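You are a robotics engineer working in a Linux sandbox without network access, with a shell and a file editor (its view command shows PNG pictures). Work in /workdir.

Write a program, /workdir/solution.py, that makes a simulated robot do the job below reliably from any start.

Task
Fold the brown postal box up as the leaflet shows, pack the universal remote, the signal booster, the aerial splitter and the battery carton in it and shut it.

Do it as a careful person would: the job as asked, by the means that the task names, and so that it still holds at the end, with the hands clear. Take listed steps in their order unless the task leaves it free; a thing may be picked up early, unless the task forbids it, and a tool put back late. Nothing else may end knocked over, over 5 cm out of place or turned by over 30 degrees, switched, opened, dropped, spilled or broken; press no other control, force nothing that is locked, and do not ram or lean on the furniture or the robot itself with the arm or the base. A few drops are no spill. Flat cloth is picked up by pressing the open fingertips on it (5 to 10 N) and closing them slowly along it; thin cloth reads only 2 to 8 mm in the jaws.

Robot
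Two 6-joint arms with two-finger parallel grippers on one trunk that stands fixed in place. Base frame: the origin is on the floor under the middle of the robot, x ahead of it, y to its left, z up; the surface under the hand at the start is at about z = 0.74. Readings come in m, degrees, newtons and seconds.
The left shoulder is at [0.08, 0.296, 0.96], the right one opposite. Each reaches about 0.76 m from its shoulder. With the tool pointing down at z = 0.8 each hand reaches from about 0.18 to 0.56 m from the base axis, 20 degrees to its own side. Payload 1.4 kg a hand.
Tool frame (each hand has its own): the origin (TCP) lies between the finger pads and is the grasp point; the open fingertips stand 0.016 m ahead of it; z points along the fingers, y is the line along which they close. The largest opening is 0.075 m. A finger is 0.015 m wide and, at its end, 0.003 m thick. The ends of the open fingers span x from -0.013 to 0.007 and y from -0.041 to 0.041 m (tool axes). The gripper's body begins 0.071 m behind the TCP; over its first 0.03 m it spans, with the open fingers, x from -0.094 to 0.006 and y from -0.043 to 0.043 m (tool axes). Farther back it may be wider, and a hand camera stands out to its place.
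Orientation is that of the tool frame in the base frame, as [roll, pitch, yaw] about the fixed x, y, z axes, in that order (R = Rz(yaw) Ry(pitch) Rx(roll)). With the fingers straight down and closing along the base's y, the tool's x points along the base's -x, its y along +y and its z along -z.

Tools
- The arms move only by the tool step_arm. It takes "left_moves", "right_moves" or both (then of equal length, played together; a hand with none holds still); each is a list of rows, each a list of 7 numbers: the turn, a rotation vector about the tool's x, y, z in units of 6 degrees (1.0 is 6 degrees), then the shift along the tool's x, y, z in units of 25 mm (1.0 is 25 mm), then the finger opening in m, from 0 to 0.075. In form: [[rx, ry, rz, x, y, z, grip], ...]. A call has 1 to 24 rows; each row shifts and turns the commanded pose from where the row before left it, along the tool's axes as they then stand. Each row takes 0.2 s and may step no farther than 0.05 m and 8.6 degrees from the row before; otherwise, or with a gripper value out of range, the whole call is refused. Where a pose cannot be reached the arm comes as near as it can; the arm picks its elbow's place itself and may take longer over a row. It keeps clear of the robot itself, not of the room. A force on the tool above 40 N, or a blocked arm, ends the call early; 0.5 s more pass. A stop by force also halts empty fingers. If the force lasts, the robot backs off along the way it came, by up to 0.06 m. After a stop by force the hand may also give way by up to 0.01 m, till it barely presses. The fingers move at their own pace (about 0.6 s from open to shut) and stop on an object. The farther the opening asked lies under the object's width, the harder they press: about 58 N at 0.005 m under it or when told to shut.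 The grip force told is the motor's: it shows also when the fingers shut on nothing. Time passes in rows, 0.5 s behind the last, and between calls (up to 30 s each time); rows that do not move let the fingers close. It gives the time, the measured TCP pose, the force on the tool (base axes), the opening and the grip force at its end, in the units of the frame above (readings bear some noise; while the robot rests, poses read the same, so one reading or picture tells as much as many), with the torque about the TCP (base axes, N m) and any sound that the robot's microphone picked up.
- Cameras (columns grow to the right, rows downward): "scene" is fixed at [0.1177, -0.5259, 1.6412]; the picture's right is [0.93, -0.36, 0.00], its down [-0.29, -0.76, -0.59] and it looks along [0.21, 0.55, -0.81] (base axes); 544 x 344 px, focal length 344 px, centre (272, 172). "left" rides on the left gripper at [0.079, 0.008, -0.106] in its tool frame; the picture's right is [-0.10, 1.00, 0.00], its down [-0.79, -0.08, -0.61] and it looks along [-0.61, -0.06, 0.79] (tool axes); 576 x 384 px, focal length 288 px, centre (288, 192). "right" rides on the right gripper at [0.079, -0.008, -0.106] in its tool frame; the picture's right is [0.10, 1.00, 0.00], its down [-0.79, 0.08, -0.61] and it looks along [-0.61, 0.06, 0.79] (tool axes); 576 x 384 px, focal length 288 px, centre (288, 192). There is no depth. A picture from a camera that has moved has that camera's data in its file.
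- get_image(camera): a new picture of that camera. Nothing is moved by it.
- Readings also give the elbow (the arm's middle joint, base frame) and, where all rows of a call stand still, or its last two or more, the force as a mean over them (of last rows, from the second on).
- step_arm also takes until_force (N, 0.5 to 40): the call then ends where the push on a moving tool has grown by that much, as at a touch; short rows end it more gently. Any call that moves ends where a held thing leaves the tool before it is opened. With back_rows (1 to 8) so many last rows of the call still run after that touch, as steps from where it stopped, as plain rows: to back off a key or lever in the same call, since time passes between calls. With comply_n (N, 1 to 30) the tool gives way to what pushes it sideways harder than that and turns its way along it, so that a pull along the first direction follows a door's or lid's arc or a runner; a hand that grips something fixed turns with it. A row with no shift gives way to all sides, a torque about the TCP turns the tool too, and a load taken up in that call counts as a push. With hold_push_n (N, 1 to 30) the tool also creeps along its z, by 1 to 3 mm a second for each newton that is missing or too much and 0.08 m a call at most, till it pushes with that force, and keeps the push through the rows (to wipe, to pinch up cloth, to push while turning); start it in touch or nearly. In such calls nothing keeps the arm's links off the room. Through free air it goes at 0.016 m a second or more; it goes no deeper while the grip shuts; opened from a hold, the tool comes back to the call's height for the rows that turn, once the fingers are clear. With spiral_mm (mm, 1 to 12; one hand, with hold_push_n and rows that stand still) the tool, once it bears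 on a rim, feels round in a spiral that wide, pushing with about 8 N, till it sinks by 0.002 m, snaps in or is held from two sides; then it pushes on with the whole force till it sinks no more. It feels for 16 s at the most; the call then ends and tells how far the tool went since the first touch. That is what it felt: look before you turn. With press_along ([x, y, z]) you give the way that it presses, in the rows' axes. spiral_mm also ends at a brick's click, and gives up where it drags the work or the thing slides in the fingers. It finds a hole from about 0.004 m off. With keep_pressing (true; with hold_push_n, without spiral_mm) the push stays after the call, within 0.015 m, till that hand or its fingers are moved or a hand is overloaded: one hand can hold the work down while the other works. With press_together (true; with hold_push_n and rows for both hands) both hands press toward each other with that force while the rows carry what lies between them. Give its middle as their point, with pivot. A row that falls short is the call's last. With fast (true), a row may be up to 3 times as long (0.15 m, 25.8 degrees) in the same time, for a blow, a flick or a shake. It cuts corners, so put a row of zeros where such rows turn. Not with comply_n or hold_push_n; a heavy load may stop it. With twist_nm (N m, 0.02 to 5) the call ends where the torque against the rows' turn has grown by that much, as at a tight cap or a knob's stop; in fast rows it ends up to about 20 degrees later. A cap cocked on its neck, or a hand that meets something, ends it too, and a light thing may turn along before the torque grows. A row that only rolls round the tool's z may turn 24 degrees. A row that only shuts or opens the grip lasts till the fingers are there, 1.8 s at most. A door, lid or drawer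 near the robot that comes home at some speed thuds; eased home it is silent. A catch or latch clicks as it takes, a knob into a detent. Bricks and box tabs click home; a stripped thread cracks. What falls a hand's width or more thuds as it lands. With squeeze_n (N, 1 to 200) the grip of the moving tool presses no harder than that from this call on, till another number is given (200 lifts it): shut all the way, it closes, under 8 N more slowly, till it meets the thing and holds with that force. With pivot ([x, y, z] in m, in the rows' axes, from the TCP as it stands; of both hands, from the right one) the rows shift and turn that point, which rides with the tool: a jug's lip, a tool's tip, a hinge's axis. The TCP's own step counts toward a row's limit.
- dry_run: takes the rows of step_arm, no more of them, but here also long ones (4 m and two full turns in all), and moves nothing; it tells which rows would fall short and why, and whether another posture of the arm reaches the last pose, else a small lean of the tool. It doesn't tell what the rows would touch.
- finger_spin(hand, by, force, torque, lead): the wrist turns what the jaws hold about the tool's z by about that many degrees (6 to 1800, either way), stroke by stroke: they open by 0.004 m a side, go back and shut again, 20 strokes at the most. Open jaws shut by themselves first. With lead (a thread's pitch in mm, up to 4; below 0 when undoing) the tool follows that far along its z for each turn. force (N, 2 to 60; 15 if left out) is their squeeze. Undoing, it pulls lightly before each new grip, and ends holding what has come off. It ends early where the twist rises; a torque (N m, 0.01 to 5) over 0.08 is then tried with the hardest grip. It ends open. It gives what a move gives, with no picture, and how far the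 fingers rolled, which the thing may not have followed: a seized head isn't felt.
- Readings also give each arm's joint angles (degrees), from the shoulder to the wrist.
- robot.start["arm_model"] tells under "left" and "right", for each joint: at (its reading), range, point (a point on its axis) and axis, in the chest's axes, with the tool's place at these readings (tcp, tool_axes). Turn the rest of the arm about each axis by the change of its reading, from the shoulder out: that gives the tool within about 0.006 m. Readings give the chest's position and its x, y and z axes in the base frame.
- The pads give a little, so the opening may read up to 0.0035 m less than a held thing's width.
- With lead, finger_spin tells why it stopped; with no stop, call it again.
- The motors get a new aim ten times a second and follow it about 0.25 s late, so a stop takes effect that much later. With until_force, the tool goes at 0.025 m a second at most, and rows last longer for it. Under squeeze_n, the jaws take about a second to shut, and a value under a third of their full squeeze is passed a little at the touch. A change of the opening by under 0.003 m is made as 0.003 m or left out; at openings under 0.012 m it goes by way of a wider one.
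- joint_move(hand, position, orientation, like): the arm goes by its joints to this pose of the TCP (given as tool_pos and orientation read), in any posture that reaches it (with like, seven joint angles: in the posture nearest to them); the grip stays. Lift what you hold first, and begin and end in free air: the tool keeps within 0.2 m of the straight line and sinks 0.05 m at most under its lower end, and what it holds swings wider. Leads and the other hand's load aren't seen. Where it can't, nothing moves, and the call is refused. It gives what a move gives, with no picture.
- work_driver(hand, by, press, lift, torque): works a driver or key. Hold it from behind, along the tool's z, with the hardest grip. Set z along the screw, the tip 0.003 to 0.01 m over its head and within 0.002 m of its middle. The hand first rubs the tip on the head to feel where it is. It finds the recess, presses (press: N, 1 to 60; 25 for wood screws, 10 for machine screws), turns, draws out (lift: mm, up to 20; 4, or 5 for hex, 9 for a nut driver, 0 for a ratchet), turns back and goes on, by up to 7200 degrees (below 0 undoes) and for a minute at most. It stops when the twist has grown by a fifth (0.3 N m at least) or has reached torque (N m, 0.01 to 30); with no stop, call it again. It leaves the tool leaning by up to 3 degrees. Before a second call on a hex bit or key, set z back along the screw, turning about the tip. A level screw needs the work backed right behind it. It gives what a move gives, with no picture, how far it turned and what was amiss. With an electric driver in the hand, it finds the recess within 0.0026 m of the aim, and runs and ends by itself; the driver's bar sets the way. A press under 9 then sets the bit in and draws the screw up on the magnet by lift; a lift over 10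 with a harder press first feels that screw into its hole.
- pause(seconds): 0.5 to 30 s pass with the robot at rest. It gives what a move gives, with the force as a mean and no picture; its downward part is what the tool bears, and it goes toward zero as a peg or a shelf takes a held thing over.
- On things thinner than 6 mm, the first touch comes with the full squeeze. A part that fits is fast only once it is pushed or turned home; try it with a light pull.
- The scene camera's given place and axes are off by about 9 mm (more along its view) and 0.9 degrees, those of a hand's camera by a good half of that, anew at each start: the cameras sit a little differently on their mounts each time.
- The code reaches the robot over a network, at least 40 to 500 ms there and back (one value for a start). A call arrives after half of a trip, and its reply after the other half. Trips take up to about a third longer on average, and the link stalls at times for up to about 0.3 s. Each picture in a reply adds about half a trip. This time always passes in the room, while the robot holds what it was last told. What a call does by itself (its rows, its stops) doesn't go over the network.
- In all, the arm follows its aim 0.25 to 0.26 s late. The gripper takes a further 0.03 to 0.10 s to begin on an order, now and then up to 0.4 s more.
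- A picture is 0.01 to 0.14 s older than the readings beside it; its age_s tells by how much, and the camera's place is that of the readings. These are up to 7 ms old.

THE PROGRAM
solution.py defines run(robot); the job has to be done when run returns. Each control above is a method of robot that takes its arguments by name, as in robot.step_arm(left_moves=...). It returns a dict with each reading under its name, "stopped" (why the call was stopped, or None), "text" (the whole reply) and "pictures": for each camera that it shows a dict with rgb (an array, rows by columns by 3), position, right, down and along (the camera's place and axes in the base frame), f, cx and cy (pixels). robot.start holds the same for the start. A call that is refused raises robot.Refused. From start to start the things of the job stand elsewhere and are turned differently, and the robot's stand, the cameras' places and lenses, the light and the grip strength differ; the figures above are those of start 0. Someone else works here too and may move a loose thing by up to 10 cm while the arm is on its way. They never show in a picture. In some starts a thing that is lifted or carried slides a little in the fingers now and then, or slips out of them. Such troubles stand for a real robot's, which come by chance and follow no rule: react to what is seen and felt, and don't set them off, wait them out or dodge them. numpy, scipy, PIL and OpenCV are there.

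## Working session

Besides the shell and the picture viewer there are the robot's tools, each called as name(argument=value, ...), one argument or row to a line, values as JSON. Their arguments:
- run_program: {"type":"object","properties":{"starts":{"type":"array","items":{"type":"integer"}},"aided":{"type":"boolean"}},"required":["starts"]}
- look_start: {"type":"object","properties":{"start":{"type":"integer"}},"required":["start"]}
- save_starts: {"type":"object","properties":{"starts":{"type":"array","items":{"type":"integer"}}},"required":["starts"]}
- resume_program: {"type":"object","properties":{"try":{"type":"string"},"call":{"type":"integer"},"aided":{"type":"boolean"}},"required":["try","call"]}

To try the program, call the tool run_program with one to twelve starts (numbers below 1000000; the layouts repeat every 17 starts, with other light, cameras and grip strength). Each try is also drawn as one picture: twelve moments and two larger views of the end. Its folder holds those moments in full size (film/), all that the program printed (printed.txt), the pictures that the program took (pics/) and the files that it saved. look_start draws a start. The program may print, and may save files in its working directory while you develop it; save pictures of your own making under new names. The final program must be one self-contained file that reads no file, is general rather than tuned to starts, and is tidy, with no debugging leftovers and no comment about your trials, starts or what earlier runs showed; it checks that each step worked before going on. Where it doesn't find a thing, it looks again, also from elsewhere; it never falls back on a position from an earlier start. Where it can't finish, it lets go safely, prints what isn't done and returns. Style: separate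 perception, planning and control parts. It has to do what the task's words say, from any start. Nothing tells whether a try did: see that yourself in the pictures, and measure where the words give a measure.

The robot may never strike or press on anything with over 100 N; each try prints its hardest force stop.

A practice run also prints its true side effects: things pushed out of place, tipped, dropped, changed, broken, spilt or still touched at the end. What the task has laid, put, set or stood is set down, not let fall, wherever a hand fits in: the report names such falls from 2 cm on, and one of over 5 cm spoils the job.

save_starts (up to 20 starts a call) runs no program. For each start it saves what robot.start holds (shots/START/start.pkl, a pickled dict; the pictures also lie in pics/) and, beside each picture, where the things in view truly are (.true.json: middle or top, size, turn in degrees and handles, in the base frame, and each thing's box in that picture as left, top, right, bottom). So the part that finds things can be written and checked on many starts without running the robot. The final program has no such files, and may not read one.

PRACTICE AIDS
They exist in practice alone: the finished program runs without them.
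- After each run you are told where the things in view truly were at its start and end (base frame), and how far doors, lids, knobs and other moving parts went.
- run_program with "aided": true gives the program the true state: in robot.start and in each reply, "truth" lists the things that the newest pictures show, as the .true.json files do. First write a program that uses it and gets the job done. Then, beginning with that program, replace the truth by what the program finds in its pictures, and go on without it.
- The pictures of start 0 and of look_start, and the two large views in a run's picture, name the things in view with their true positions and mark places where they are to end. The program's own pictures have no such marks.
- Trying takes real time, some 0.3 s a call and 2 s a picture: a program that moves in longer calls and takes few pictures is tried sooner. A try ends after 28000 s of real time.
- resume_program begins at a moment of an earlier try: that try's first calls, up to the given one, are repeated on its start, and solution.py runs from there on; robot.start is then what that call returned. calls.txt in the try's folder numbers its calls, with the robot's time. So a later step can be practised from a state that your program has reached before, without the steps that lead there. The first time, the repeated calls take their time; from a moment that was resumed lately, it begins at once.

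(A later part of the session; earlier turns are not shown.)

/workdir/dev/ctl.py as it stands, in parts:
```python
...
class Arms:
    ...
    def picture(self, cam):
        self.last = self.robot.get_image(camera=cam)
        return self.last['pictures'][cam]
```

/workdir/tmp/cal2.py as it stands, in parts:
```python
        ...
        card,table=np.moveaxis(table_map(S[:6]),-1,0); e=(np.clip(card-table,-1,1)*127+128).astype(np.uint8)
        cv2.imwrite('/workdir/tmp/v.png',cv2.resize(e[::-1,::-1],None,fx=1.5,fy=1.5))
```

run_program(
  starts=[200,201,202,203,204,205,206,207,208,209],
  aided=false,
)

```text
start 200: the program ran to its end; ended at 815 s after 505 calls; force stops 0; side effects: none; picture: runs/089_start200/film.png
truly, at the start (base frame, m): brown postal box middle [0.487, 0.007, 0.741], turned -171.0 degrees; universal remote middle [0.593, 0.29, 0.749], turned 134.0 degrees; brown postal box inside top [0.487, 0.005, 0.743], turned -171.0 degrees; signal booster middle [0.435, -0.37, 0.751], turned -108.0 degrees; aerial splitter middle [0.392, -0.464, 0.748], turned 79.0 degrees; battery carton middle [0.455, 0.29, 0.748], turned -10.0 degrees; brown postal box right back ear middle [0.378, -0.117, 0.741], turned to 0.0 degrees (shut 90.0, open 0.0); brown postal box right lid wing middle [0.404, -0.219, 0.741], turned to 0.0 degrees (shut 90.0, open 0.0); brown postal box right side middle [0.362, -0.012, 0.741], turned to 0.0 degrees (shut 90.0, open 0.0); brown postal box back wall middle [0.503, -0.098, 0.741], turned to -0.0 degrees (shut 90.0, open 0.0); brown postal box lid middle [0.518, -0.198, 0.741], turned to 0.0 degrees (shut 90.0, open 0.0); brown postal box right front ear middle [0.346, 0.094, 0.741],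 turned to -0.0 degrees (shut 90.0, open 0.0); brown postal box lid flap middle [0.532, -0.294, 0.741], turned to 0.0 degrees (shut 90.0, open 0.0); brown postal box front wall middle [0.471, 0.112, 0.741], turned to -0.0 degrees (shut 90.0, open 0.0); brown postal box left lid wing middle [0.633, -0.184, 0.741], turned to 0.0 degrees (shut 90.0, open 0.0); brown postal box inner wall middle [0.463, 0.166, 0.741], turned to -0.0 degrees (shut 90.0, open 0.0)
truly, at the end (base frame, m): brown postal box middle [0.402, 0.047, 0.741], turned -179.0 degrees; universal remote middle [0.407, 0.078, 0.752], turned 92.0 degrees; brown postal box inside top [0.402, 0.045, 0.743], turned -179.0 degrees; signal booster middle [0.444, 0.016, 0.754], turned -88.0 degrees; aerial splitter middle [0.345, 0.02, 0.751], turned 90.0 degrees; battery carton middle [0.385, 0.018, 0.751], turned 1.0 degrees; brown postal box wall top middle [0.401, 0.126, 0.791], turned to 90.4 degrees (shut 90.0, open 0.0); brown postal box front wall middle [0.4, 0.129, 0.766], turned to 89.4 degrees (shut 90.0, open 0.0); brown postal box lid flap middle [0.401, 0.117, 0.768], turned to 86.3 degrees (shut 90.0, open 0.0); brown postal box right side middle [0.301, 0.045, 0.766], turned to 90.4 degrees (shut 90.0, open 0.0); brown postal box lid middle [0.403, 0.04, 0.789], turned to 93.4 degrees (shut 90.0, open 0.0); brown postal box back wall middle [0.404, -0.035, 0.766], turned to 87.5 degrees (shut 90.0, open 0.0); brown postal box left side middle [0.504, 0.05, 0.766], turned to 89.4 degrees (shut 90.0, open 0.0)
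truly, parts that move: brown postal box right back ear turns from 90 (shut) to 0 (open) degrees: 0 at the start, -70.7 to 160.4 on the way, 89.5 at the end; brown postal box right lid wing turns from 90 (shut) to 0 (open) degrees: 0 at the start, 0 to 170.1 on the way, 91.2 at the end; brown postal box right side turns from 90 (shut) to 0 (open) degrees: 0 at the start, 0 to 158.5 on the way, 90.4 at the end; brown postal box back wall turns from 90 (shut) to 0 (open) degrees: -0 at the start, -0 to 90.5 on the way, 87.5 at the end; brown postal box lid turns from 90 (shut) to 0 (open) degrees: 0 at the start, 0 to 93.4 on the way, 93.4 at the end; brown postal box right front ear turns from 90 (shut) to 0 (open) degrees: -0 at the start, -70.7 to 153 on the way, 89.6 at the end; brown postal box lid flap turns from 90 (shut) to 0 (open) degrees: 0 at the start, 0 to 123.8 on the way, 86.3 at the end; brown postal box front wall turns from 90 (shut) to 0 (open) degrees: -0 at the start, -0 to 90.6 on the way, 89.4 at the end
packing the universal remote: the universal remote slipped out of the fingers
The box is folded, packed and shut.

start 201: the program ran to its end; ended at 762 s after 445 calls; force stops 0; side effects: none; picture: runs/089_start201/film.png
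truly, at the start (base frame, m): brown postal box middle [0.422, -0.027, 0.741], turned 158.0 degrees; universal remote middle [0.444, 0.287, 0.749], turned -119.0 degrees; brown postal box inside top [0.421, -0.028, 0.743], turned 158.0 degrees; signal booster middle [0.436, -0.39, 0.751], turned 3.0 degrees; aerial splitter middle [0.388, -0.526, 0.748], turned 155.0 degrees; battery carton middle [0.574, 0.4, 0.748], turned -130.0 degrees; brown postal box right front ear middle [0.346, 0.12, 0.741], turned to -0.0 degrees (shut 90.0, open 0.0); brown postal box right side middle [0.305, 0.021, 0.741], turned to 0.0 degrees (shut 90.0, open 0.0); brown postal box front wall middle [0.462, 0.072, 0.741], turned to -0.0 degrees (shut 90.0, open 0.0); brown postal box wall top middle [0.473, 0.097, 0.741], turned to -0.0 degrees (shut 90.0, open 0.0); brown postal box inner wall middle [0.483, 0.123, 0.741], turned to -0.0 degrees (shut 90.0, open 0.0); brown postal box right lid wing middle [0.235, -0.178, 0.741], turned to 0.0 degrees (shut 90.0, open 0.0); brown postal box lid middle [0.343, -0.219, 0.741], turned to -0.0 degrees (shut 90.0, open 0.0); brown postal box right back ear middle [0.265, -0.077, 0.741], turned to 0.0 degrees (shut 90.0, open 0.0); brown postal box back wall middle [0.382, -0.125, 0.741], turned to -0.0 degrees (shut 90.0, open 0.0); brown postal box lid flap middle [0.307, -0.308, 0.741], turned to 0.0 degrees (shut 90.0, open 0.0)
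truly, at the end (base frame, m): brown postal box middle [0.389, 0.034, 0.741], turned -180.0 degrees; universal remote middle [0.392, 0.067, 0.752], turned -90.0 degrees; brown postal box inside top [0.389, 0.032, 0.743], turned -180.0 degrees; signal booster middle [0.436, 0.005, 0.754], turned 91.0 degrees; aerial splitter middle [0.33, 0.012, 0.751], turned -92.0 degrees; battery carton middle [0.369, 0.008, 0.751], turned 179.0 degrees; brown postal box wall top middle [0.389, 0.112, 0.79], turned to 91.4 degrees (shut 90.0, open 0.0); brown postal box front wall middle [0.389, 0.116, 0.766], turned to 89.4 degrees (shut 90.0, open 0.0); brown postal box inner wall middle [0.389, 0.108, 0.766], turned to 87.7 degrees (shut 90.0, open 0.0); brown postal box lid flap middle [0.389, 0.104, 0.771], turned to 87.3 degrees (shut 90.0, open 0.0); brown postal box back wall middle [0.389, -0.049, 0.766], turned to 87.4 degrees (shut 90.0, open 0.0); brown postal box right side middle [0.288, 0.033, 0.766], turned to 89.6 degrees (shut 90.0, open 0.0); brown postal box lid middle [0.389, 0.027, 0.791], turned to 92.3 degrees (shut 90.0, open 0.0); brown postal box left side middle [0.491, 0.034, 0.766], turned to 89.9 degrees (shut 90.0, open 0.0)
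truly, parts that move: brown postal box right front ear turns from 90 (shut) to 0 (open) degrees: -0 at the start, -66.9 to 159.5 on the way, 89.6 at the end; brown postal box right side turns from 90 (shut) to 0 (open) degrees: 0 at the start, 0 to 157.4 on the way, 89.6 at the end; brown postal box front wall turns from 90 (shut) to 0 (open) degrees: -0 at the start, -0.1 to 90.5 on the way, 89.4 at the end; brown postal box wall top turns from 90 (shut) to 0 (open) degrees: -0 at the start, -0 to 97.5 on the way, 91.4 at the end; brown postal box inner wall turns from 90 (shut) to 0 (open) degrees: -0 at the start, -0 to 110 on the way, 87.7 at the end; brown postal box right lid wing turns from 90 (shut) to 0 (open) degrees: 0 at the start, 0 to 165.6 on the way, 91.2 at the end; brown postal box lid turns from 90 (shut) to 0 (open) degrees: -0 at the start, -0 to 92.3 on the way, 92.3 at the end; brown postal box right back ear turns from 90 (shut) to 0 (open) degrees: 0 at the start, -66.9 to 159.8 on the way, 89.4 at the end
The box is folded, packed and shut.

start 202: the program ran to its end; ended at 994 s after 539 calls; force stops 0; side effects: none; picture: runs/089_start202/film.png
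truly, at the start (base frame, m): brown postal box middle [0.413, 0.113, 0.741], turned 155.0 degrees; universal remote middle [0.285, 0.493, 0.749], turned -180.0 degrees; brown postal box inside top [0.412, 0.111, 0.743], turned 155.0 degrees; signal booster middle [0.303, -0.401, 0.751], turned 35.0 degrees; aerial splitter middle [0.413, -0.323, 0.748], turned -12.0 degrees; battery carton middle [0.234, 0.238, 0.748], turned 162.0 degrees; brown postal box right front ear middle [0.343, 0.263, 0.741], turned to -0.0 degrees (shut 90.0, open 0.0); brown postal box front wall middle [0.457, 0.209, 0.741], turned to -0.0 degrees (shut 90.0, open 0.0); brown postal box wall top middle [0.469, 0.235, 0.741], turned to -0.0 degrees (shut 90.0, open 0.0); brown postal box right side middle [0.298, 0.165, 0.741], turned to 0.0 degrees (shut 90.0, open 0.0); brown postal box inner wall middle [0.48, 0.259, 0.741], turned to -0.0 degrees (shut 90.0, open 0.0); brown postal box right back ear middle [0.255, 0.069, 0.741], turned to 0.0 degrees (shut 90.0, open 0.0); brown postal box left front ear middle [0.572, 0.158, 0.741], turned to -0.0 degrees (shut 90.0, open 0.0); brown postal box back wall middle [0.369, 0.016, 0.741], turned to -0.0 degrees (shut 90.0, open 0.0); brown postal box left side middle [0.528, 0.06, 0.741], turned to 0.0 degrees (shut 90.0, open 0.0); brown postal box left back ear middle [0.484, -0.036, 0.741], turned to 0.0 degrees (shut 90.0, open 0.0)
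truly, at the end (base frame, m): brown postal box middle [0.412, 0.035, 0.741], turned 176.0 degrees; universal remote middle [0.414, 0.064, 0.752], turned 85.0 degrees; brown postal box inside top [0.411, 0.033, 0.743], turned 176.0 degrees; brown postal box wall top middle [0.418, 0.113, 0.791], turned to 81.5 degrees (shut 90.0, open 0.0); brown postal box front wall middle [0.418, 0.117, 0.766], turned to 89.5 degrees (shut 90.0, open 0.0); brown postal box inner wall middle [0.417, 0.11, 0.767], turned to 97.5 degrees (shut 90.0, open 0.0); brown postal box lid flap middle [0.417, 0.105, 0.769], turned to 86.7 degrees (shut 90.0, open 0.0); brown postal box right side middle [0.31, 0.043, 0.766], turned to 89.5 degrees (shut 90.0, open 0.0); brown postal box lid middle [0.411, 0.028, 0.79], turned to 93.0 degrees (shut 90.0, open 0.0); brown postal box back wall middle [0.405, -0.047, 0.766], turned to 87.5 degrees (shut 90.0, open 0.0); brown postal box left side middle [0.513, 0.027, 0.766], turned to 89.5 degrees (shut 90.0, open 0.0)
truly, parts that move: brown postal box right front ear turns from 90 (shut) to 0 (open) degrees: -0 at the start, -69.1 to 148.4 on the way, 89.6 at the end; brown postal box front wall turns from 90 (shut) to 0 (open) degrees: -0 at the start, -0.1 to 91.5 on the way, 89.5 at the end; brown postal box wall top turns from 90 (shut) to 0 (open) degrees: -0 at the start, -0 to 81.7 on the way, 81.5 at the end; brown postal box right side turns from 90 (shut) to 0 (open) degrees: 0 at the start, 0 to 158 on the way, 89.5 at the end; brown postal box inner wall turns from 90 (shut) to 0 (open) degrees: -0 at the start, -0 to 121.4 on the way, 97.5 at the end; brown postal box right back ear turns from 90 (shut) to 0 (open) degrees: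 0 at the start, -69 to 164.3 on the way, 90 at the end; brown postal box left front ear turns from 90 (shut) to 0 (open) degrees: -0 at the start, -44.8 to 166.7 on the way, 89.6 at the end; brown postal box back wall turns from 90 (shut) to 0 (open) degrees: -0 at the start, -0.1 to 90.5 on the way, 87.5 at the end
folding and locking the front wall: the inner wall does not fold down
folding and locking the front wall: the double wall is not between the fingers
The box is folded, packed and shut.

start 203: the program ran to its end; ended at 863 s after 484 calls; force stops 0; side effects: none; picture: runs/089_start203/film.png
truly, at the start (base frame, m): brown postal box middle [0.477, 0.02, 0.741], turned -155.0 degrees; universal remote middle [0.419, 0.284, 0.749], turned -83.0 degrees; brown postal box inside top [0.478, 0.018, 0.743], turned -155.0 degrees; signal booster middle [0.662, -0.392, 0.751], turned 103.0 degrees; aerial splitter middle [0.515, -0.357, 0.748], turned -169.0 degrees; battery carton middle [0.57, 0.285, 0.748], turned -81.0 degrees; brown postal box right lid wing middle [0.462, -0.22, 0.741], turned to 0.0 degrees (shut 90.0, open 0.0); brown postal box inner wall middle [0.408, 0.166, 0.741], turned to -0.0 degrees (shut 90.0, open 0.0); brown postal box right back ear middle [0.408, -0.13, 0.741], turned to 0.0 degrees (shut 90.0, open 0.0); brown postal box wall top middle [0.42, 0.141, 0.741], turned to -0.0 degrees (shut 90.0, open 0.0)
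truly, at the end (base frame, m): brown postal box middle [0.409, 0.056, 0.741], turned -177.0 degrees; universal remote middle [0.407, 0.085, 0.752], turned -88.0 degrees; brown postal box inside top [0.409, 0.054, 0.743], turned -177.0 degrees; aerial splitter middle [0.351, 0.026, 0.751], turned -88.0 degrees; battery carton middle [0.391, 0.025, 0.751], turned -5.0 degrees; brown postal box wall top middle [0.405, 0.134, 0.791], turned to 90.3 degrees (shut 90.0, open 0.0); brown postal box front wall middle [0.405, 0.137, 0.766], turned to 89.4 degrees (shut 90.0, open 0.0); brown postal box lid flap middle [0.406, 0.126, 0.768], turned to 86.7 degrees (shut 90.0, open 0.0); brown postal box right side middle [0.307, 0.051, 0.766], turned to 89.3 degrees (shut 90.0, open 0.0); brown postal box lid middle [0.409, 0.049, 0.79], turned to 93.0 degrees (shut 90.0, open 0.0); brown postal box back wall middle [0.413, -0.027, 0.766], turned to 87.7 degrees (shut 90.0, open 0.0); brown postal box left side middle [0.511, 0.061, 0.766], turned to 89.3 degrees (shut 90.0, open 0.0)
truly, parts that move: brown postal box right lid wing turns from 90 (shut) to 0 (open) degrees: 0 at the start, 0 to 164.8 on the way, 90.7 at the end; brown postal box inner wall turns from 90 (shut) to 0 (open) degrees: -0 at the start, -0 to 108.4 on the way, 88.9 at the end; brown postal box right back ear turns from 90 (shut) to 0 (open) degrees: 0 at the start, -66.7 to 162.7 on the way, 90 at the end; brown postal box wall top turns from 90 (shut) to 0 (open) degrees: -0 at the start, -0 to 98 on the way, 90.3 at the end; brown postal box front wall turns from 90 (shut) to 0 (open) degrees: -0 at the start, -0.1 to 90.5 on the way, 89.4 at the end; brown postal box right front ear turns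 from 90 (shut) to 0 (open) degrees: -0 at the start, -66.8 to 166.3 on the way, 89.6 at the end; brown postal box right side turns from 90 (shut) to 0 (open) degrees: 0 at the start, -1.1 to 157.3 on the way, 89.3 at the end; brown postal box left front ear turns from 90 (shut) to 0 (open) degrees: -0 at the start, -47 to 163 on the way, 89.6 at the end
The box is folded, packed and shut.

start 204: the program ran to its end; ended at 1132 s after 645 calls; force stops 0; side effects: none; picture: runs/089_start204/film.png
truly, at the start (base frame, m): brown postal box middle [0.321, 0.082, 0.741], turned -177.0 degrees; universal remote middle [0.434, 0.46, 0.749], turned -163.0 degrees; brown postal box inside top [0.321, 0.081, 0.743], turned -177.0 degrees; signal booster middle [0.614, -0.173, 0.751], turned -76.0 degrees; aerial splitter middle [0.363, -0.322, 0.748], turned 140.0 degrees; battery carton middle [0.243, 0.437, 0.748], turned -157.0 degrees; brown postal box inner wall middle [0.312, 0.244, 0.741], turned to -0.0 degrees (shut 90.0, open 0.0); brown postal box wall top middle [0.313, 0.216, 0.741], turned to -0.0 degrees (shut 90.0, open 0.0); brown postal box front wall middle [0.315, 0.189, 0.741], turned to -0.0 degrees (shut 90.0, open 0.0); brown postal box left front ear middle [0.441, 0.197, 0.741], turned to -0.0 degrees (shut 90.0, open 0.0); brown postal box lid flap middle [0.337, -0.221, 0.741], turned to 0.0 degrees (shut 90.0, open 0.0); brown postal box left side middle [0.447, 0.089, 0.741], turned to 0.0 degrees (shut 90.0, open 0.0); brown postal box right lid wing middle [0.217, -0.134, 0.741], turned to 0.0 degrees (shut 90.0, open 0.0); brown postal box lid middle [0.332, -0.125, 0.741], turned to 0.0 degrees (shut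 90.0, open 0.0); brown postal box back wall middle [0.327, -0.024, 0.741], turned to -0.0 degrees (shut 90.0, open 0.0); brown postal box left lid wing middle [0.448, -0.121, 0.741], turned to 0.0 degrees (shut 90.0, open 0.0)
truly, at the end (base frame, m): brown postal box middle [0.402, 0.032, 0.741], turned 179.0 degrees; universal remote middle [0.405, 0.064, 0.752], turned 89.0 degrees; brown postal box inside top [0.402, 0.03, 0.743], turned 179.0 degrees; aerial splitter middle [0.339, 0.005, 0.751], turned 89.0 degrees; battery carton middle [0.383, 0.004, 0.751], turned 180.0 degrees; brown postal box wall top middle [0.403, 0.111, 0.79], turned to 91.2 degrees (shut 90.0, open 0.0); brown postal box front wall middle [0.403, 0.114, 0.766], turned to 89.4 degrees (shut 90.0, open 0.0); brown postal box inner wall middle [0.403, 0.107, 0.766], turned to 88.0 degrees (shut 90.0, open 0.0); brown postal box lid flap middle [0.403, 0.102, 0.767], turned to 85.9 degrees (shut 90.0, open 0.0); brown postal box right side middle [0.301, 0.033, 0.766], turned to 89.7 degrees (shut 90.0, open 0.0); brown postal box back wall middle [0.402, -0.051, 0.766], turned to 87.5 degrees (shut 90.0, open 0.0); brown postal box lid middle [0.402, 0.025, 0.789], turned to 93.8 degrees (shut 90.0, open 0.0); brown postal box left side middle [0.504, 0.031, 0.766], turned to 89.5 degrees (shut 90.0, open 0.0)
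truly, parts that move: brown postal box inner wall turns from 90 (shut) to 0 (open) degrees: -0 at the start, -0 to 110 on the way, 88 at the end; brown postal box wall top turns from 90 (shut) to 0 (open) degrees: -0 at the start, -0 to 98 on the way, 91.2 at the end; brown postal box front wall turns from 90 (shut) to 0 (open) degrees: -0 at the start, -0 to 90.8 on the way, 89.4 at the end; brown postal box left front ear turns from 90 (shut) to 0 (open) degrees: -0 at the start, -43.3 to 163.7 on the way, 89.6 at the end; brown postal box lid flap turns from 90 (shut) to 0 (open) degrees: 0 at the start, 0 to 118.1 on the way, 85.9 at the end; brown postal box left side turns from 90 (shut) to 0 (open) degrees: 0 at the start, 0 to 150.4 on the way, 89.5 at the end; brown postal box right lid wing turns from 90 (shut) to 0 (open) degrees: 0 at the start, 0 to 168.4 on the way, 90.3 at the end; brown postal box lid turns from 90 (shut) to 0 (open) degrees: 0 at the start, 0 to 93.8 on the way, 93.8 at the end
folding the lid's far wing: the edge of the wing- does not come up
folding the lid's far wing: the edge of the wing- does not come up
The box is folded, packed and shut.

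start 205: the program ran to its end; ended at 817 s after 464 calls; force stops 0; side effects: none; picture: runs/089_start205/film.png
truly, at the start (base frame, m): brown postal box middle [0.376, 0.072, 0.741], turned 159.0 degrees; universal remote middle [0.28, 0.308, 0.749], turned 118.0 degrees; brown postal box inside top [0.375, 0.07, 0.743], turned 159.0 degrees; signal booster middle [0.454, -0.416, 0.751], turned 97.0 degrees; aerial splitter middle [0.278, -0.353, 0.748], turned 133.0 degrees; battery carton middle [0.478, 0.362, 0.748], turned -97.0 degrees; brown postal box front wall middle [0.414, 0.171, 0.741], turned to -0.0 degrees (shut 90.0, open 0.0); brown postal box wall top middle [0.425, 0.197, 0.741], turned to -0.0 degrees (shut 90.0, open 0.0); brown postal box right front ear middle [0.297, 0.218, 0.741], turned to -0.0 degrees (shut 90.0, open 0.0); brown postal box inner wall middle [0.434, 0.222, 0.741], turned to -0.0 degrees (shut 90.0, open 0.0); brown postal box right side middle [0.258, 0.118, 0.741], turned to 0.0 degrees (shut 90.0, open 0.0); brown postal box left front ear middle [0.532, 0.126, 0.741], turned to -0.0 degrees (shut 90.0, open 0.0); brown postal box back wall middle [0.337, -0.027, 0.741], turned to -0.0 degrees (shut 90.0, open 0.0); brown postal box left side middle [0.493, 0.026, 0.741], turned to 0.0 degrees (shut 90.0, open 0.0); brown postal box lid middle [0.301, -0.121, 0.741], turned to 0.0 degrees (shut 90.0, open 0.0); brown postal box right lid wing middle [0.192, -0.082, 0.741], turned to 0.0 degrees (shut 90.0, open 0.0)
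truly, at the end (base frame, m): brown postal box middle [0.398, 0.07, 0.741], turned -179.0 degrees; universal remote middle [0.407, 0.102, 0.752], turned 91.0 degrees; brown postal box inside top [0.398, 0.068, 0.743], turned -179.0 degrees; signal booster middle [0.443, 0.037, 0.754], turned 92.0 degrees; aerial splitter middle [0.336, 0.044, 0.751], turned 86.0 degrees; battery carton middle [0.379, 0.045, 0.751], turned -178.0 degrees; brown postal box wall top middle [0.397, 0.148, 0.791], turned to 87.8 degrees (shut 90.0, open 0.0); brown postal box front wall middle [0.397, 0.151, 0.766], turned to 89.4 degrees (shut 90.0, open 0.0); brown postal box inner wall middle [0.397, 0.144, 0.767], turned to 91.4 degrees (shut 90.0, open 0.0); brown postal box lid flap middle [0.397, 0.14, 0.77], turned to 87.8 degrees (shut 90.0, open 0.0); brown postal box right side middle [0.296, 0.068, 0.766], turned to 89.2 degrees (shut 90.0, open 0.0); brown postal box lid middle [0.398, 0.063, 0.79], turned to 92.0 degrees (shut 90.0, open 0.0); brown postal box back wall middle [0.4, -0.013, 0.766], turned to 88.2 degrees (shut 90.0, open 0.0); brown postal box left side middle [0.5, 0.071, 0.766], turned to 89.2 degrees (shut 90.0, open 0.0)
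truly, parts that move: brown postal box front wall turns from 90 (shut) to 0 (open) degrees: -0 at the start, -0.1 to 91.1 on the way, 89.4 at the end; brown postal box wall top turns from 90 (shut) to 0 (open) degrees: -0 at the start, -0 to 88 on the way, 87.8 at the end; brown postal box right front ear turns from 90 (shut) to 0 (open) degrees: -0 at the start, -63.1 to 155.2 on the way, 89.6 at the end; brown postal box inner wall turns from 90 (shut) to 0 (open) degrees: -0 at the start, -0 to 110.5 on the way, 91.4 at the end; brown postal box right side turns from 90 (shut) to 0 (open) degrees: 0 at the start, 0 to 156.2 on the way, 89.2 at the end; brown postal box left front ear turns from 90 (shut) to 0 (open) degrees: -0 at the start, -50.2 to 161.5 on the way, 89.6 at the end; brown postal box back wall turns from 90 (shut) to 0 (open) degrees: -0 at the start, -0 to 90.5 on the way, 88.2 at the end; brown postal box left side turns from 90 (shut) to 0 (open) degrees: 0 at the start, 0 to 152.3 on the way, 89.2 at the end
The box is folded, packed and shut.

start 206: the program ran to its end; ended at 896 s after 485 calls; force stops 1, the hardest at 40 N; side effects: none; picture: runs/089_start206/film.png
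truly, at the start (base frame, m): brown postal box middle [0.494, -0.02, 0.741], turned 163.0 degrees; universal remote middle [0.619, 0.35, 0.749], turned 53.0 degrees; brown postal box inside top [0.493, -0.021, 0.743], turned 163.0 degrees; signal booster middle [0.547, -0.428, 0.751], turned -12.0 degrees; aerial splitter middle [0.775, -0.311, 0.748], turned -102.0 degrees; battery carton middle [0.389, 0.297, 0.748], turned 36.0 degrees; brown postal box right lid wing middle [0.323, -0.188, 0.741], turned to 0.0 degrees (shut 90.0, open 0.0); brown postal box right back ear middle [0.343, -0.085, 0.741], turned to 0.0 degrees (shut 90.0, open 0.0); brown postal box right front ear middle [0.403, 0.119, 0.741], turned to -0.0 degrees (shut 90.0, open 0.0); brown postal box lid middle [0.435, -0.218, 0.741], turned to 0.0 degrees (shut 90.0, open 0.0); brown postal box back wall middle [0.463, -0.122, 0.741], turned to -0.0 degrees (shut 90.0, open 0.0); brown postal box right side middle [0.373, 0.016, 0.741], turned to 0.0 degrees (shut 90.0, open 0.0); brown postal box lid flap middle [0.407, -0.311, 0.741], turned to 0.0 degrees (shut 90.0, open 0.0); brown postal box front wall middle [0.524, 0.082, 0.741], turned to -0.0 degrees (shut 90.0, open 0.0); brown postal box wall top middle [0.532, 0.109, 0.741], turned to -0.0 degrees (shut 90.0, open 0.0); brown postal box inner wall middle [0.54, 0.135, 0.741], turned to -0.0 degrees (shut 90.0, open 0.0)
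truly, at the end (base frame, m): brown postal box middle [0.411, 0.025, 0.741], turned -178.0 degrees; universal remote middle [0.41, 0.057, 0.752], turned 90.0 degrees; brown postal box inside top [0.411, 0.023, 0.743], turned -178.0 degrees; signal booster middle [0.456, -0.004, 0.754], turned 92.0 degrees; aerial splitter middle [0.349, -0.001, 0.751], turned -88.0 degrees; battery carton middle [0.391, -0.002, 0.751], turned 2.0 degrees; brown postal box wall top middle [0.409, 0.103, 0.791], turned to 89.8 degrees (shut 90.0, open 0.0); brown postal box front wall middle [0.409, 0.106, 0.766], turned to 89.4 degrees (shut 90.0, open 0.0); brown postal box inner wall middle [0.409, 0.099, 0.766], turned to 89.4 degrees (shut 90.0, open 0.0); brown postal box lid flap middle [0.409, 0.095, 0.766], turned to 85.8 degrees (shut 90.0, open 0.0); brown postal box back wall middle [0.413, -0.058, 0.766], turned to 87.6 degrees (shut 90.0, open 0.0); brown postal box right side middle [0.309, 0.022, 0.766], turned to 89.9 degrees (shut 90.0, open 0.0); brown postal box lid middle [0.411, 0.018, 0.788], turned to 93.9 degrees (shut 90.0, open 0.0); brown postal box left side middle [0.512, 0.027, 0.766], turned to 89.5 degrees (shut 90.0, open 0.0)
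truly, parts that move: brown postal box right lid wing turns from 90 (shut) to 0 (open) degrees: 0 at the start, 0 to 164.4 on the way, 91.4 at the end; brown postal box right back ear turns from 90 (shut) to 0 (open) degrees: 0 at the start, -67.4 to 160.7 on the way, 89.4 at the end; brown postal box right front ear turns from 90 (shut) to 0 (open) degrees: -0 at the start, -67.4 to 155.5 on the way, 89.6 at the end; brown postal box lid turns from 90 (shut) to 0 (open) degrees: 0 at the start, 0 to 93.9 on the way, 93.9 at the end; brown postal box back wall turns from 90 (shut) to 0 (open) degrees: -0 at the start, -0.1 to 90.5 on the way, 87.6 at the end; brown postal box right side turns from 90 (shut) to 0 (open) degrees: 0 at the start, 0 to 157.6 on the way, 89.9 at the end; brown postal box lid flap turns from 90 (shut) to 0 (open) degrees: 0 at the start, 0 to 120.6 on the way, 85.8 at the end; brown postal box front wall turns from 90 (shut) to 0 (open) degrees: -0 at the start, -0.1 to 90.8 on the way, 89.4 at the end
raising the far side: stopped in row 12 (left hand): the force on the tool passed its limit at 40 N (the readings are from after the stop); the commanded pose is now the measured one
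The box is folded, packed and shut.

start 207: the program ran to its end; ended at 988 s after 485 calls; force stops 0; side effects: none; picture: runs/089_start207/film.png
truly, at the start (base frame, m): brown postal box middle [0.416, -0.015, 0.741], turned 144.0 degrees; universal remote middle [0.456, 0.324, 0.749], turned 77.0 degrees; brown postal box inside top [0.415, -0.016, 0.743], turned 144.0 degrees; signal booster middle [0.535, -0.367, 0.751], turned -104.0 degrees; aerial splitter middle [0.405, -0.43, 0.748], turned 140.0 degrees; battery carton middle [0.327, 0.412, 0.748], turned -145.0 degrees; brown postal box right side middle [0.313, 0.059, 0.741], turned to 0.0 degrees (shut 90.0, open 0.0); brown postal box right front ear middle [0.377, 0.146, 0.741], turned to -0.0 degrees (shut 90.0, open 0.0); brown postal box lid middle [0.294, -0.182, 0.741], turned to -0.0 degrees (shut 90.0, open 0.0); brown postal box back wall middle [0.353, -0.101, 0.741], turned to -0.0 degrees (shut 90.0, open 0.0); brown postal box right back ear middle [0.251, -0.026, 0.741], turned to 0.0 degrees (shut 90.0, open 0.0); brown postal box front wall middle [0.478, 0.071, 0.741], turned to -0.0 degrees (shut 90.0, open 0.0); brown postal box right lid wing middle [0.198, -0.117, 0.741], turned to 0.0 degrees (shut 90.0, open 0.0); brown postal box lid flap middle [0.237, -0.26, 0.741], turned to 0.0 degrees (shut 90.0, open 0.0); brown postal box wall top middle [0.494, 0.094, 0.741], turned to -0.0 degrees (shut 90.0, open 0.0); brown postal box left lid wing middle [0.385, -0.253, 0.741], turned to 0.0 degrees (shut 90.0, open 0.0)
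truly, at the end (base frame, m): brown postal box middle [0.414, 0.04, 0.741], turned 179.0 degrees; universal remote middle [0.418, 0.07, 0.752], turned 88.0 degrees; brown postal box wall top middle [0.415, 0.118, 0.79], turned to 90.9 degrees (shut 90.0, open 0.0); brown postal box front wall middle [0.415, 0.122, 0.766], turned to 89.4 degrees (shut 90.0, open 0.0); brown postal box lid flap middle [0.414, 0.11, 0.771], turned to 87.2 degrees (shut 90.0, open 0.0); brown postal box lid middle [0.413, 0.033, 0.791], turned to 92.4 degrees (shut 90.0, open 0.0); brown postal box back wall middle [0.412, -0.043, 0.766], turned to 87.4 degrees (shut 90.0, open 0.0); brown postal box left side middle [0.515, 0.039, 0.766], turned to 89.3 degrees (shut 90.0, open 0.0)
truly, parts that move: brown postal box right side turns from 90 (shut) to 0 (open) degrees: 0 at the start, 0 to 156.5 on the way, 90.1 at the end; brown postal box right front ear turns from 90 (shut) to 0 (open) degrees: -0 at the start, -64.1 to 154.6 on the way, 89.6 at the end; brown postal box lid turns from 90 (shut) to 0 (open) degrees: -0 at the start, -0 to 92.4 on the way, 92.4 at the end; brown postal box back wall turns from 90 (shut) to 0 (open) degrees: -0 at the start, -0 to 90.5 on the way, 87.4 at the end; brown postal box right back ear turns from 90 (shut) to 0 (open) degrees: 0 at the start, -64.1 to 162.9 on the way, 90 at the end; brown postal box front wall turns from 90 (shut) to 0 (open) degrees: -0 at the start, -0.1 to 90.6 on the way, 89.4 at the end; brown postal box right lid wing turns from 90 (shut) to 0 (open) degrees: 0 at the start, 0 to 164.9 on the way, 90.5 at the end; brown postal box lid flap turns from 90 (shut) to 0 (open) degrees: 0 at the start, 0 to 123.2 on the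 way, 87.2 at the end
The box is folded, packed and shut.

start 208: the program ran to its end; ended at 899 s after 450 calls; force stops 0; side effects: none; picture: runs/089_start208/film.png
truly, at the start (base frame, m): brown postal box middle [0.48, 0.056, 0.741], turned 172.0 degrees; universal remote middle [0.419, 0.32, 0.749], turned 147.0 degrees; brown postal box inside top [0.48, 0.054, 0.743], turned 172.0 degrees; signal booster middle [0.597, -0.412, 0.751], turned 109.0 degrees; aerial splitter middle [0.45, -0.407, 0.748], turned 167.0 degrees; battery carton middle [0.384, 0.442, 0.748], turned -27.0 degrees; brown postal box right front ear middle [0.37, 0.18, 0.741], turned to -0.0 degrees (shut 90.0, open 0.0); brown postal box right side middle [0.355, 0.073, 0.741], turned to 0.0 degrees (shut 90.0, open 0.0); brown postal box right back ear middle [0.34, -0.031, 0.741], turned to 0.0 degrees (shut 90.0, open 0.0); brown postal box front wall middle [0.495, 0.161, 0.741], turned to -0.0 degrees (shut 90.0, open 0.0); brown postal box wall top middle [0.499, 0.189, 0.741], turned to -0.0 degrees (shut 90.0, open 0.0); brown postal box inner wall middle [0.502, 0.216, 0.741], turned to -0.0 degrees (shut 90.0, open 0.0); brown postal box lid flap middle [0.437, -0.245, 0.741], turned to 0.0 degrees (shut 90.0, open 0.0); brown postal box back wall middle [0.465, -0.049, 0.741], turned to -0.0 degrees (shut 90.0, open 0.0); brown postal box right lid wing middle [0.336, -0.136, 0.741], turned to 0.0 degrees (shut 90.0, open 0.0); brown postal box left front ear middle [0.62, 0.144, 0.741], turned to -0.0 degrees (shut 90.0, open 0.0)
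truly, at the end (base frame, m): brown postal box middle [0.415, 0.019, 0.741], turned -180.0 degrees; universal remote middle [0.412, 0.048, 0.752], turned 90.0 degrees; brown postal box inside top [0.415, 0.017, 0.743], turned -180.0 degrees; signal booster middle [0.463, -0.014, 0.754], turned 92.0 degrees; aerial splitter middle [0.357, -0.007, 0.751], turned -89.0 degrees; battery carton middle [0.396, -0.01, 0.751], turned -1.0 degrees; brown postal box wall top middle [0.414, 0.097, 0.79], turned to 91.3 degrees (shut 90.0, open 0.0); brown postal box front wall middle [0.414, 0.1, 0.766], turned to 89.4 degrees (shut 90.0, open 0.0); brown postal box inner wall middle [0.414, 0.093, 0.766], turned to 87.8 degrees (shut 90.0, open 0.0); brown postal box right back ear middle [0.342, -0.06, 0.766], turned to 89.5 degrees (shut 90.0, open 0.0); brown postal box lid flap middle [0.414, 0.089, 0.764], turned to 85.3 degrees (shut 90.0, open 0.0); brown postal box back wall middle [0.416, -0.064, 0.766], turned to 87.8 degrees (shut 90.0, open 0.0); brown postal box right side middle [0.313, 0.018, 0.766], turned to 89.9 degrees (shut 90.0, open 0.0); brown postal box lid middle [0.415, 0.012, 0.787], turned to 94.5 degrees (shut 90.0, open 0.0); brown postal box left side middle [0.517, 0.019, 0.766], turned to 89.6 degrees (shut 90.0, open 0.0)
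truly, parts that move: brown postal box right front ear turns from 90 (shut) to 0 (open) degrees: -0 at the start, -68.2 to 159 on the way, 89.6 at the end; brown postal box right side turns from 90 (shut) to 0 (open) degrees: 0 at the start, 0 to 157.8 on the way, 89.9 at the end; brown postal box right back ear turns from 90 (shut) to 0 (open) degrees: 0 at the start, -68.2 to 160.5 on the way, 89.5 at the end; brown postal box front wall turns from 90 (shut) to 0 (open) degrees: -0 at the start, -0.1 to 90.5 on the way, 89.4 at the end; brown postal box wall top turns from 90 (shut) to 0 (open) degrees: -0 at the start, -0 to 98 on the way, 91.3 at the end; brown postal box inner wall turns from 90 (shut) to 0 (open) degrees: -0 at the start, -0 to 110.1 on the way, 87.8 at the end; brown postal box lid flap turns from 90 (shut) to 0 (open) degrees: 0 at the start, 0 to 118.1 on the way, 85.3 at the end; brown postal box back wall turns from 90 (shut) to 0 (open) degrees: -0 at the start, -0 to 90.5 on the way, 87.8 at the end
The box is folded, packed and shut.

start 209: the program ran to its end; ended at 1170 s after 578 calls; force stops 0; side effects: none; picture: runs/089_start209/film.png
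truly, at the start (base frame, m): brown postal box middle [0.462, 0.125, 0.741], turned 144.0 degrees; universal remote middle [0.465, 0.396, 0.749], turned -81.0 degrees; brown postal box inside top [0.461, 0.124, 0.743], turned 144.0 degrees; signal booster middle [0.347, -0.259, 0.751], turned 83.0 degrees; aerial splitter middle [0.572, -0.388, 0.748], turned -14.0 degrees; battery carton middle [0.631, 0.327, 0.748], turned -41.0 degrees; brown postal box lid flap middle [0.282, -0.119, 0.741], turned to 0.0 degrees (shut 90.0, open 0.0); brown postal box lid middle [0.339, -0.041, 0.741], turned to -0.0 degrees (shut 90.0, open 0.0); brown postal box left lid wing middle [0.431, -0.113, 0.741], turned to 0.0 degrees (shut 90.0, open 0.0); brown postal box right back ear middle [0.298, 0.115, 0.741], turned to 0.0 degrees (shut 90.0, open 0.0); brown postal box right lid wing middle [0.244, 0.025, 0.741], turned to 0.0 degrees (shut 90.0, open 0.0); brown postal box right side middle [0.36, 0.2, 0.741], turned to 0.0 degrees (shut 90.0, open 0.0); brown postal box back wall middle [0.399, 0.04, 0.741], turned to -0.0 degrees (shut 90.0, open 0.0); brown postal box left back ear middle [0.501, -0.034, 0.741], turned to 0.0 degrees (shut 90.0, open 0.0); brown postal box right front ear middle [0.424, 0.287, 0.741], turned to -0.0 degrees (shut 90.0, open 0.0); brown postal box front wall middle [0.525, 0.211, 0.741], turned to -0.0 degrees (shut 90.0, open 0.0)
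truly, at the end (base frame, m): brown postal box middle [0.39, 0.025, 0.741], turned -177.0 degrees; universal remote middle [0.389, 0.056, 0.752], turned -87.0 degrees; brown postal box inside top [0.39, 0.023, 0.743], turned -177.0 degrees; aerial splitter middle [0.329, -0.003, 0.751], turned 93.0 degrees; battery carton middle [0.37, -0.003, 0.751], turned 3.0 degrees; brown postal box wall top middle [0.386, 0.103, 0.791], turned to 90.5 degrees (shut 90.0, open 0.0); brown postal box front wall middle [0.386, 0.107, 0.766], turned to 89.4 degrees (shut 90.0, open 0.0); brown postal box inner wall middle [0.386, 0.1, 0.766], turned to 88.7 degrees (shut 90.0, open 0.0); brown postal box lid flap middle [0.387, 0.095, 0.766], turned to 85.7 degrees (shut 90.0, open 0.0); brown postal box back wall middle [0.395, -0.057, 0.766], turned to 87.6 degrees (shut 90.0, open 0.0); brown postal box right side middle [0.289, 0.02, 0.766], turned to 89.9 degrees (shut 90.0, open 0.0); brown postal box lid middle [0.391, 0.018, 0.788], turned to 94.0 degrees (shut 90.0, open 0.0); brown postal box left side middle [0.492, 0.03, 0.766], turned to 89.5 degrees (shut 90.0, open 0.0)
truly, parts that move: brown postal box lid flap turns from 90 (shut) to 0 (open) degrees: 0 at the start, 0 to 121 on the way, 85.7 at the end; brown postal box lid turns from 90 (shut) to 0 (open) degrees: -0 at the start, -0 to 94 on the way, 94 at the end; brown postal box left lid wing turns from 90 (shut) to 0 (open) degrees: 0 at the start, 0 to 172 on the way, 97.3 at the end; brown postal box right back ear turns from 90 (shut) to 0 (open) degrees: 0 at the start, -68.2 to 164.3 on the way, 89.4 at the end; brown postal box right lid wing turns from 90 (shut) to 0 (open) degrees: 0 at the start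, 0 to 166.3 on the way, 91.2 at the end; brown postal box right side turns from 90 (shut) to 0 (open) degrees: 0 at the start, 0 to 157.8 on the way, 89.9 at the end; brown postal box back wall turns from 90 (shut) to 0 (open) degrees: -0 at the start, -0.1 to 90.5 on the way, 87.6 at the end; brown postal box left back ear turns from 90 (shut) to 0 (open) degrees: 0 at the start, -38.5 to 164.6 on the way, 89.4 at the end
raising the far side: the signal booster slipped out of the fingers
packing the aerial splitter: the aerial splitter slipped out of the fingers
The box is folded, packed and shut.
```

View /workdir/runs/089_start202/film.png

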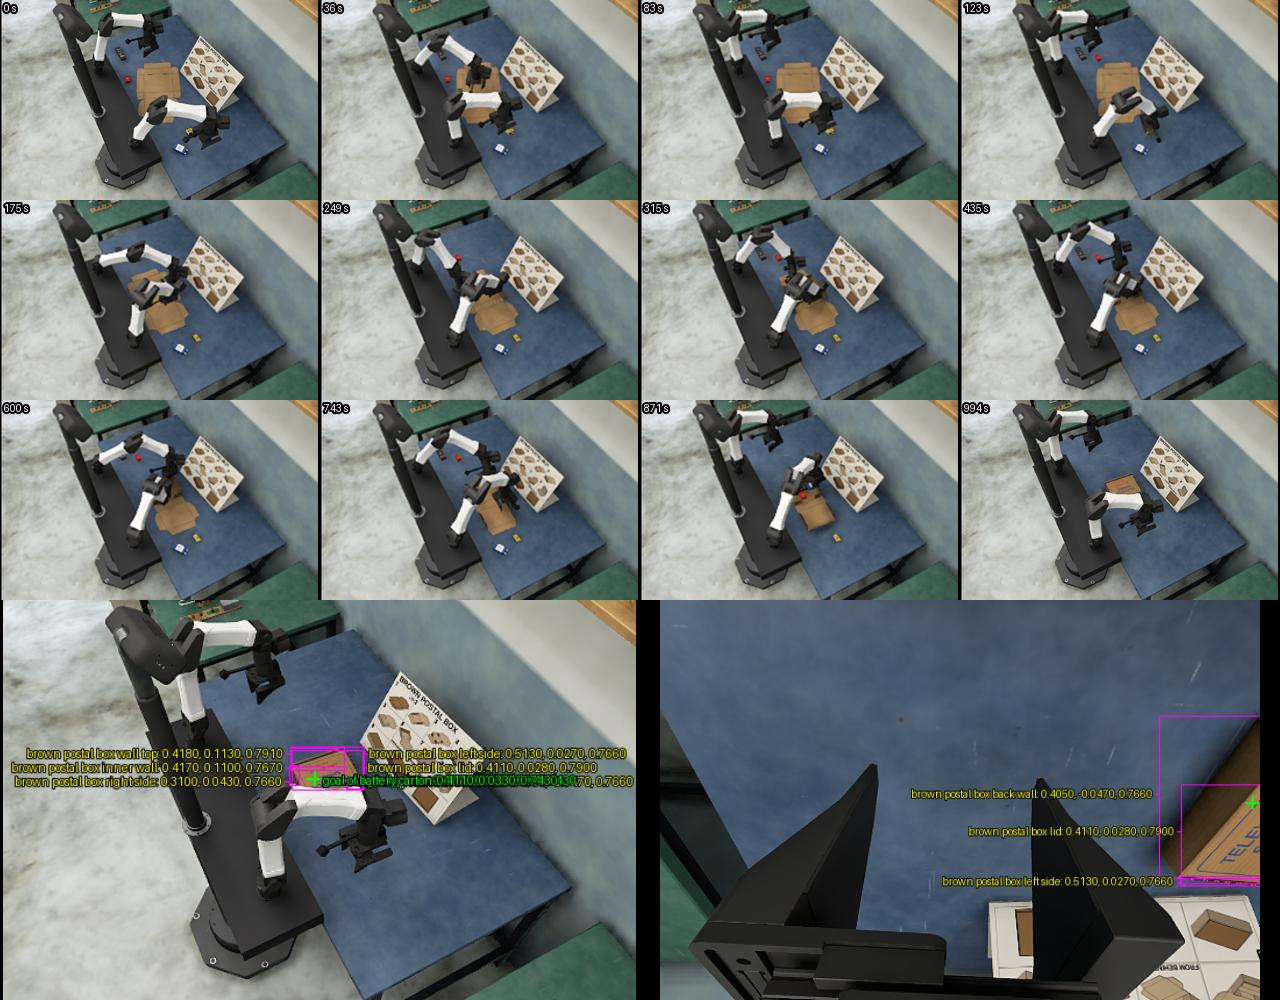

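View /workdir/runs/089_start207/film.png

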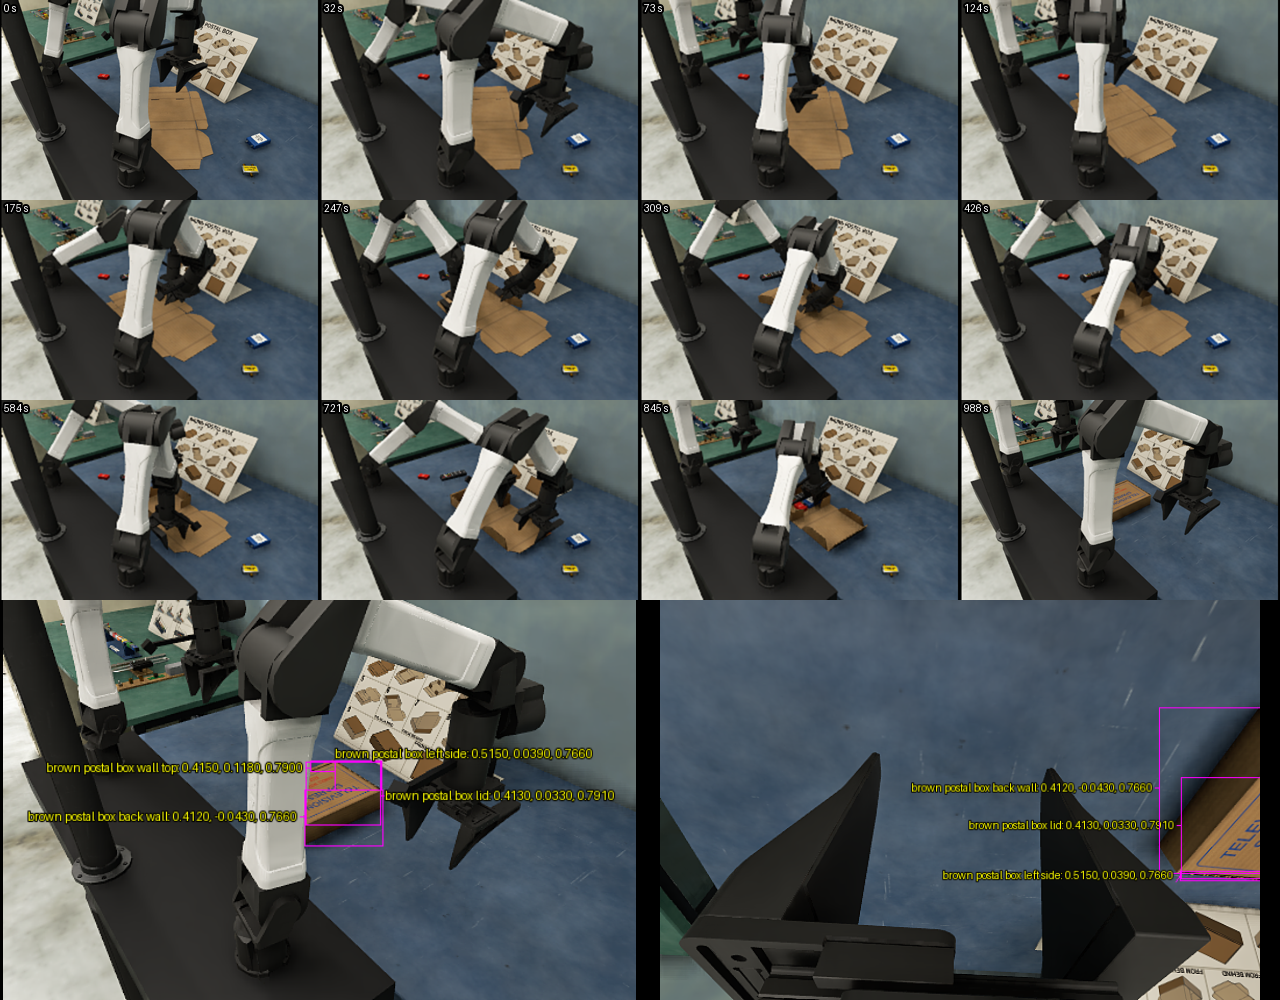

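```bash
cd /workdir && cp solution.py backup/solution_089.py && cp -r src backup/src_089 && ls runs/089_start202 && ls runs/089_start202/pics | tail -5 && head -5 runs/089_start202/calls.txt
```

```text
calls.txt
film
film.png
pics
printed.txt
solution.py
574_left.png
577_right.json
577_right.png
591_right.json
591_right.png
1 2.2 s step_arm
2 2.5 s get_image
3 2.8 s get_image
4 5.2 s step_arm
5 5.4 s get_image
```

```bash
cd /workdir && cat > tmp/ends.py <<'E'
"""ends.py RUN : for each start, the picture after the last packing and the last picture."""
import sys,glob,os,cv2,numpy as np
rows=[]
for d in sorted(glob.glob(f'/workdir/runs/{sys.argv[1]}_start*')):
    p=sorted(glob.glob(d+'/pics/*.png'),key=lambda f:int(os.path.basename(f).split('_')[0]))
    k=int(sys.argv[2]) if len(sys.argv)>2 else 6
    ims=[cv2.resize(cv2.imread(f),(384,256),interpolation=cv2.INTER_AREA) for f in (p[-k],p[-1])]
    cv2.putText(ims[0],d.split('start')[1],(5,22),0,0.8,(0,255,255),2)
    rows.append(np.hstack(ims))
while len(rows)%2: rows.append(0*rows[0])
cv2.imwrite('/workdir/tmp/v.png',np.vstack([np.hstack(rows[i:i+2]) for i in range(0,len(rows),2)]))
E
python tmp/ends.py 089
```

```text
(no output)
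```

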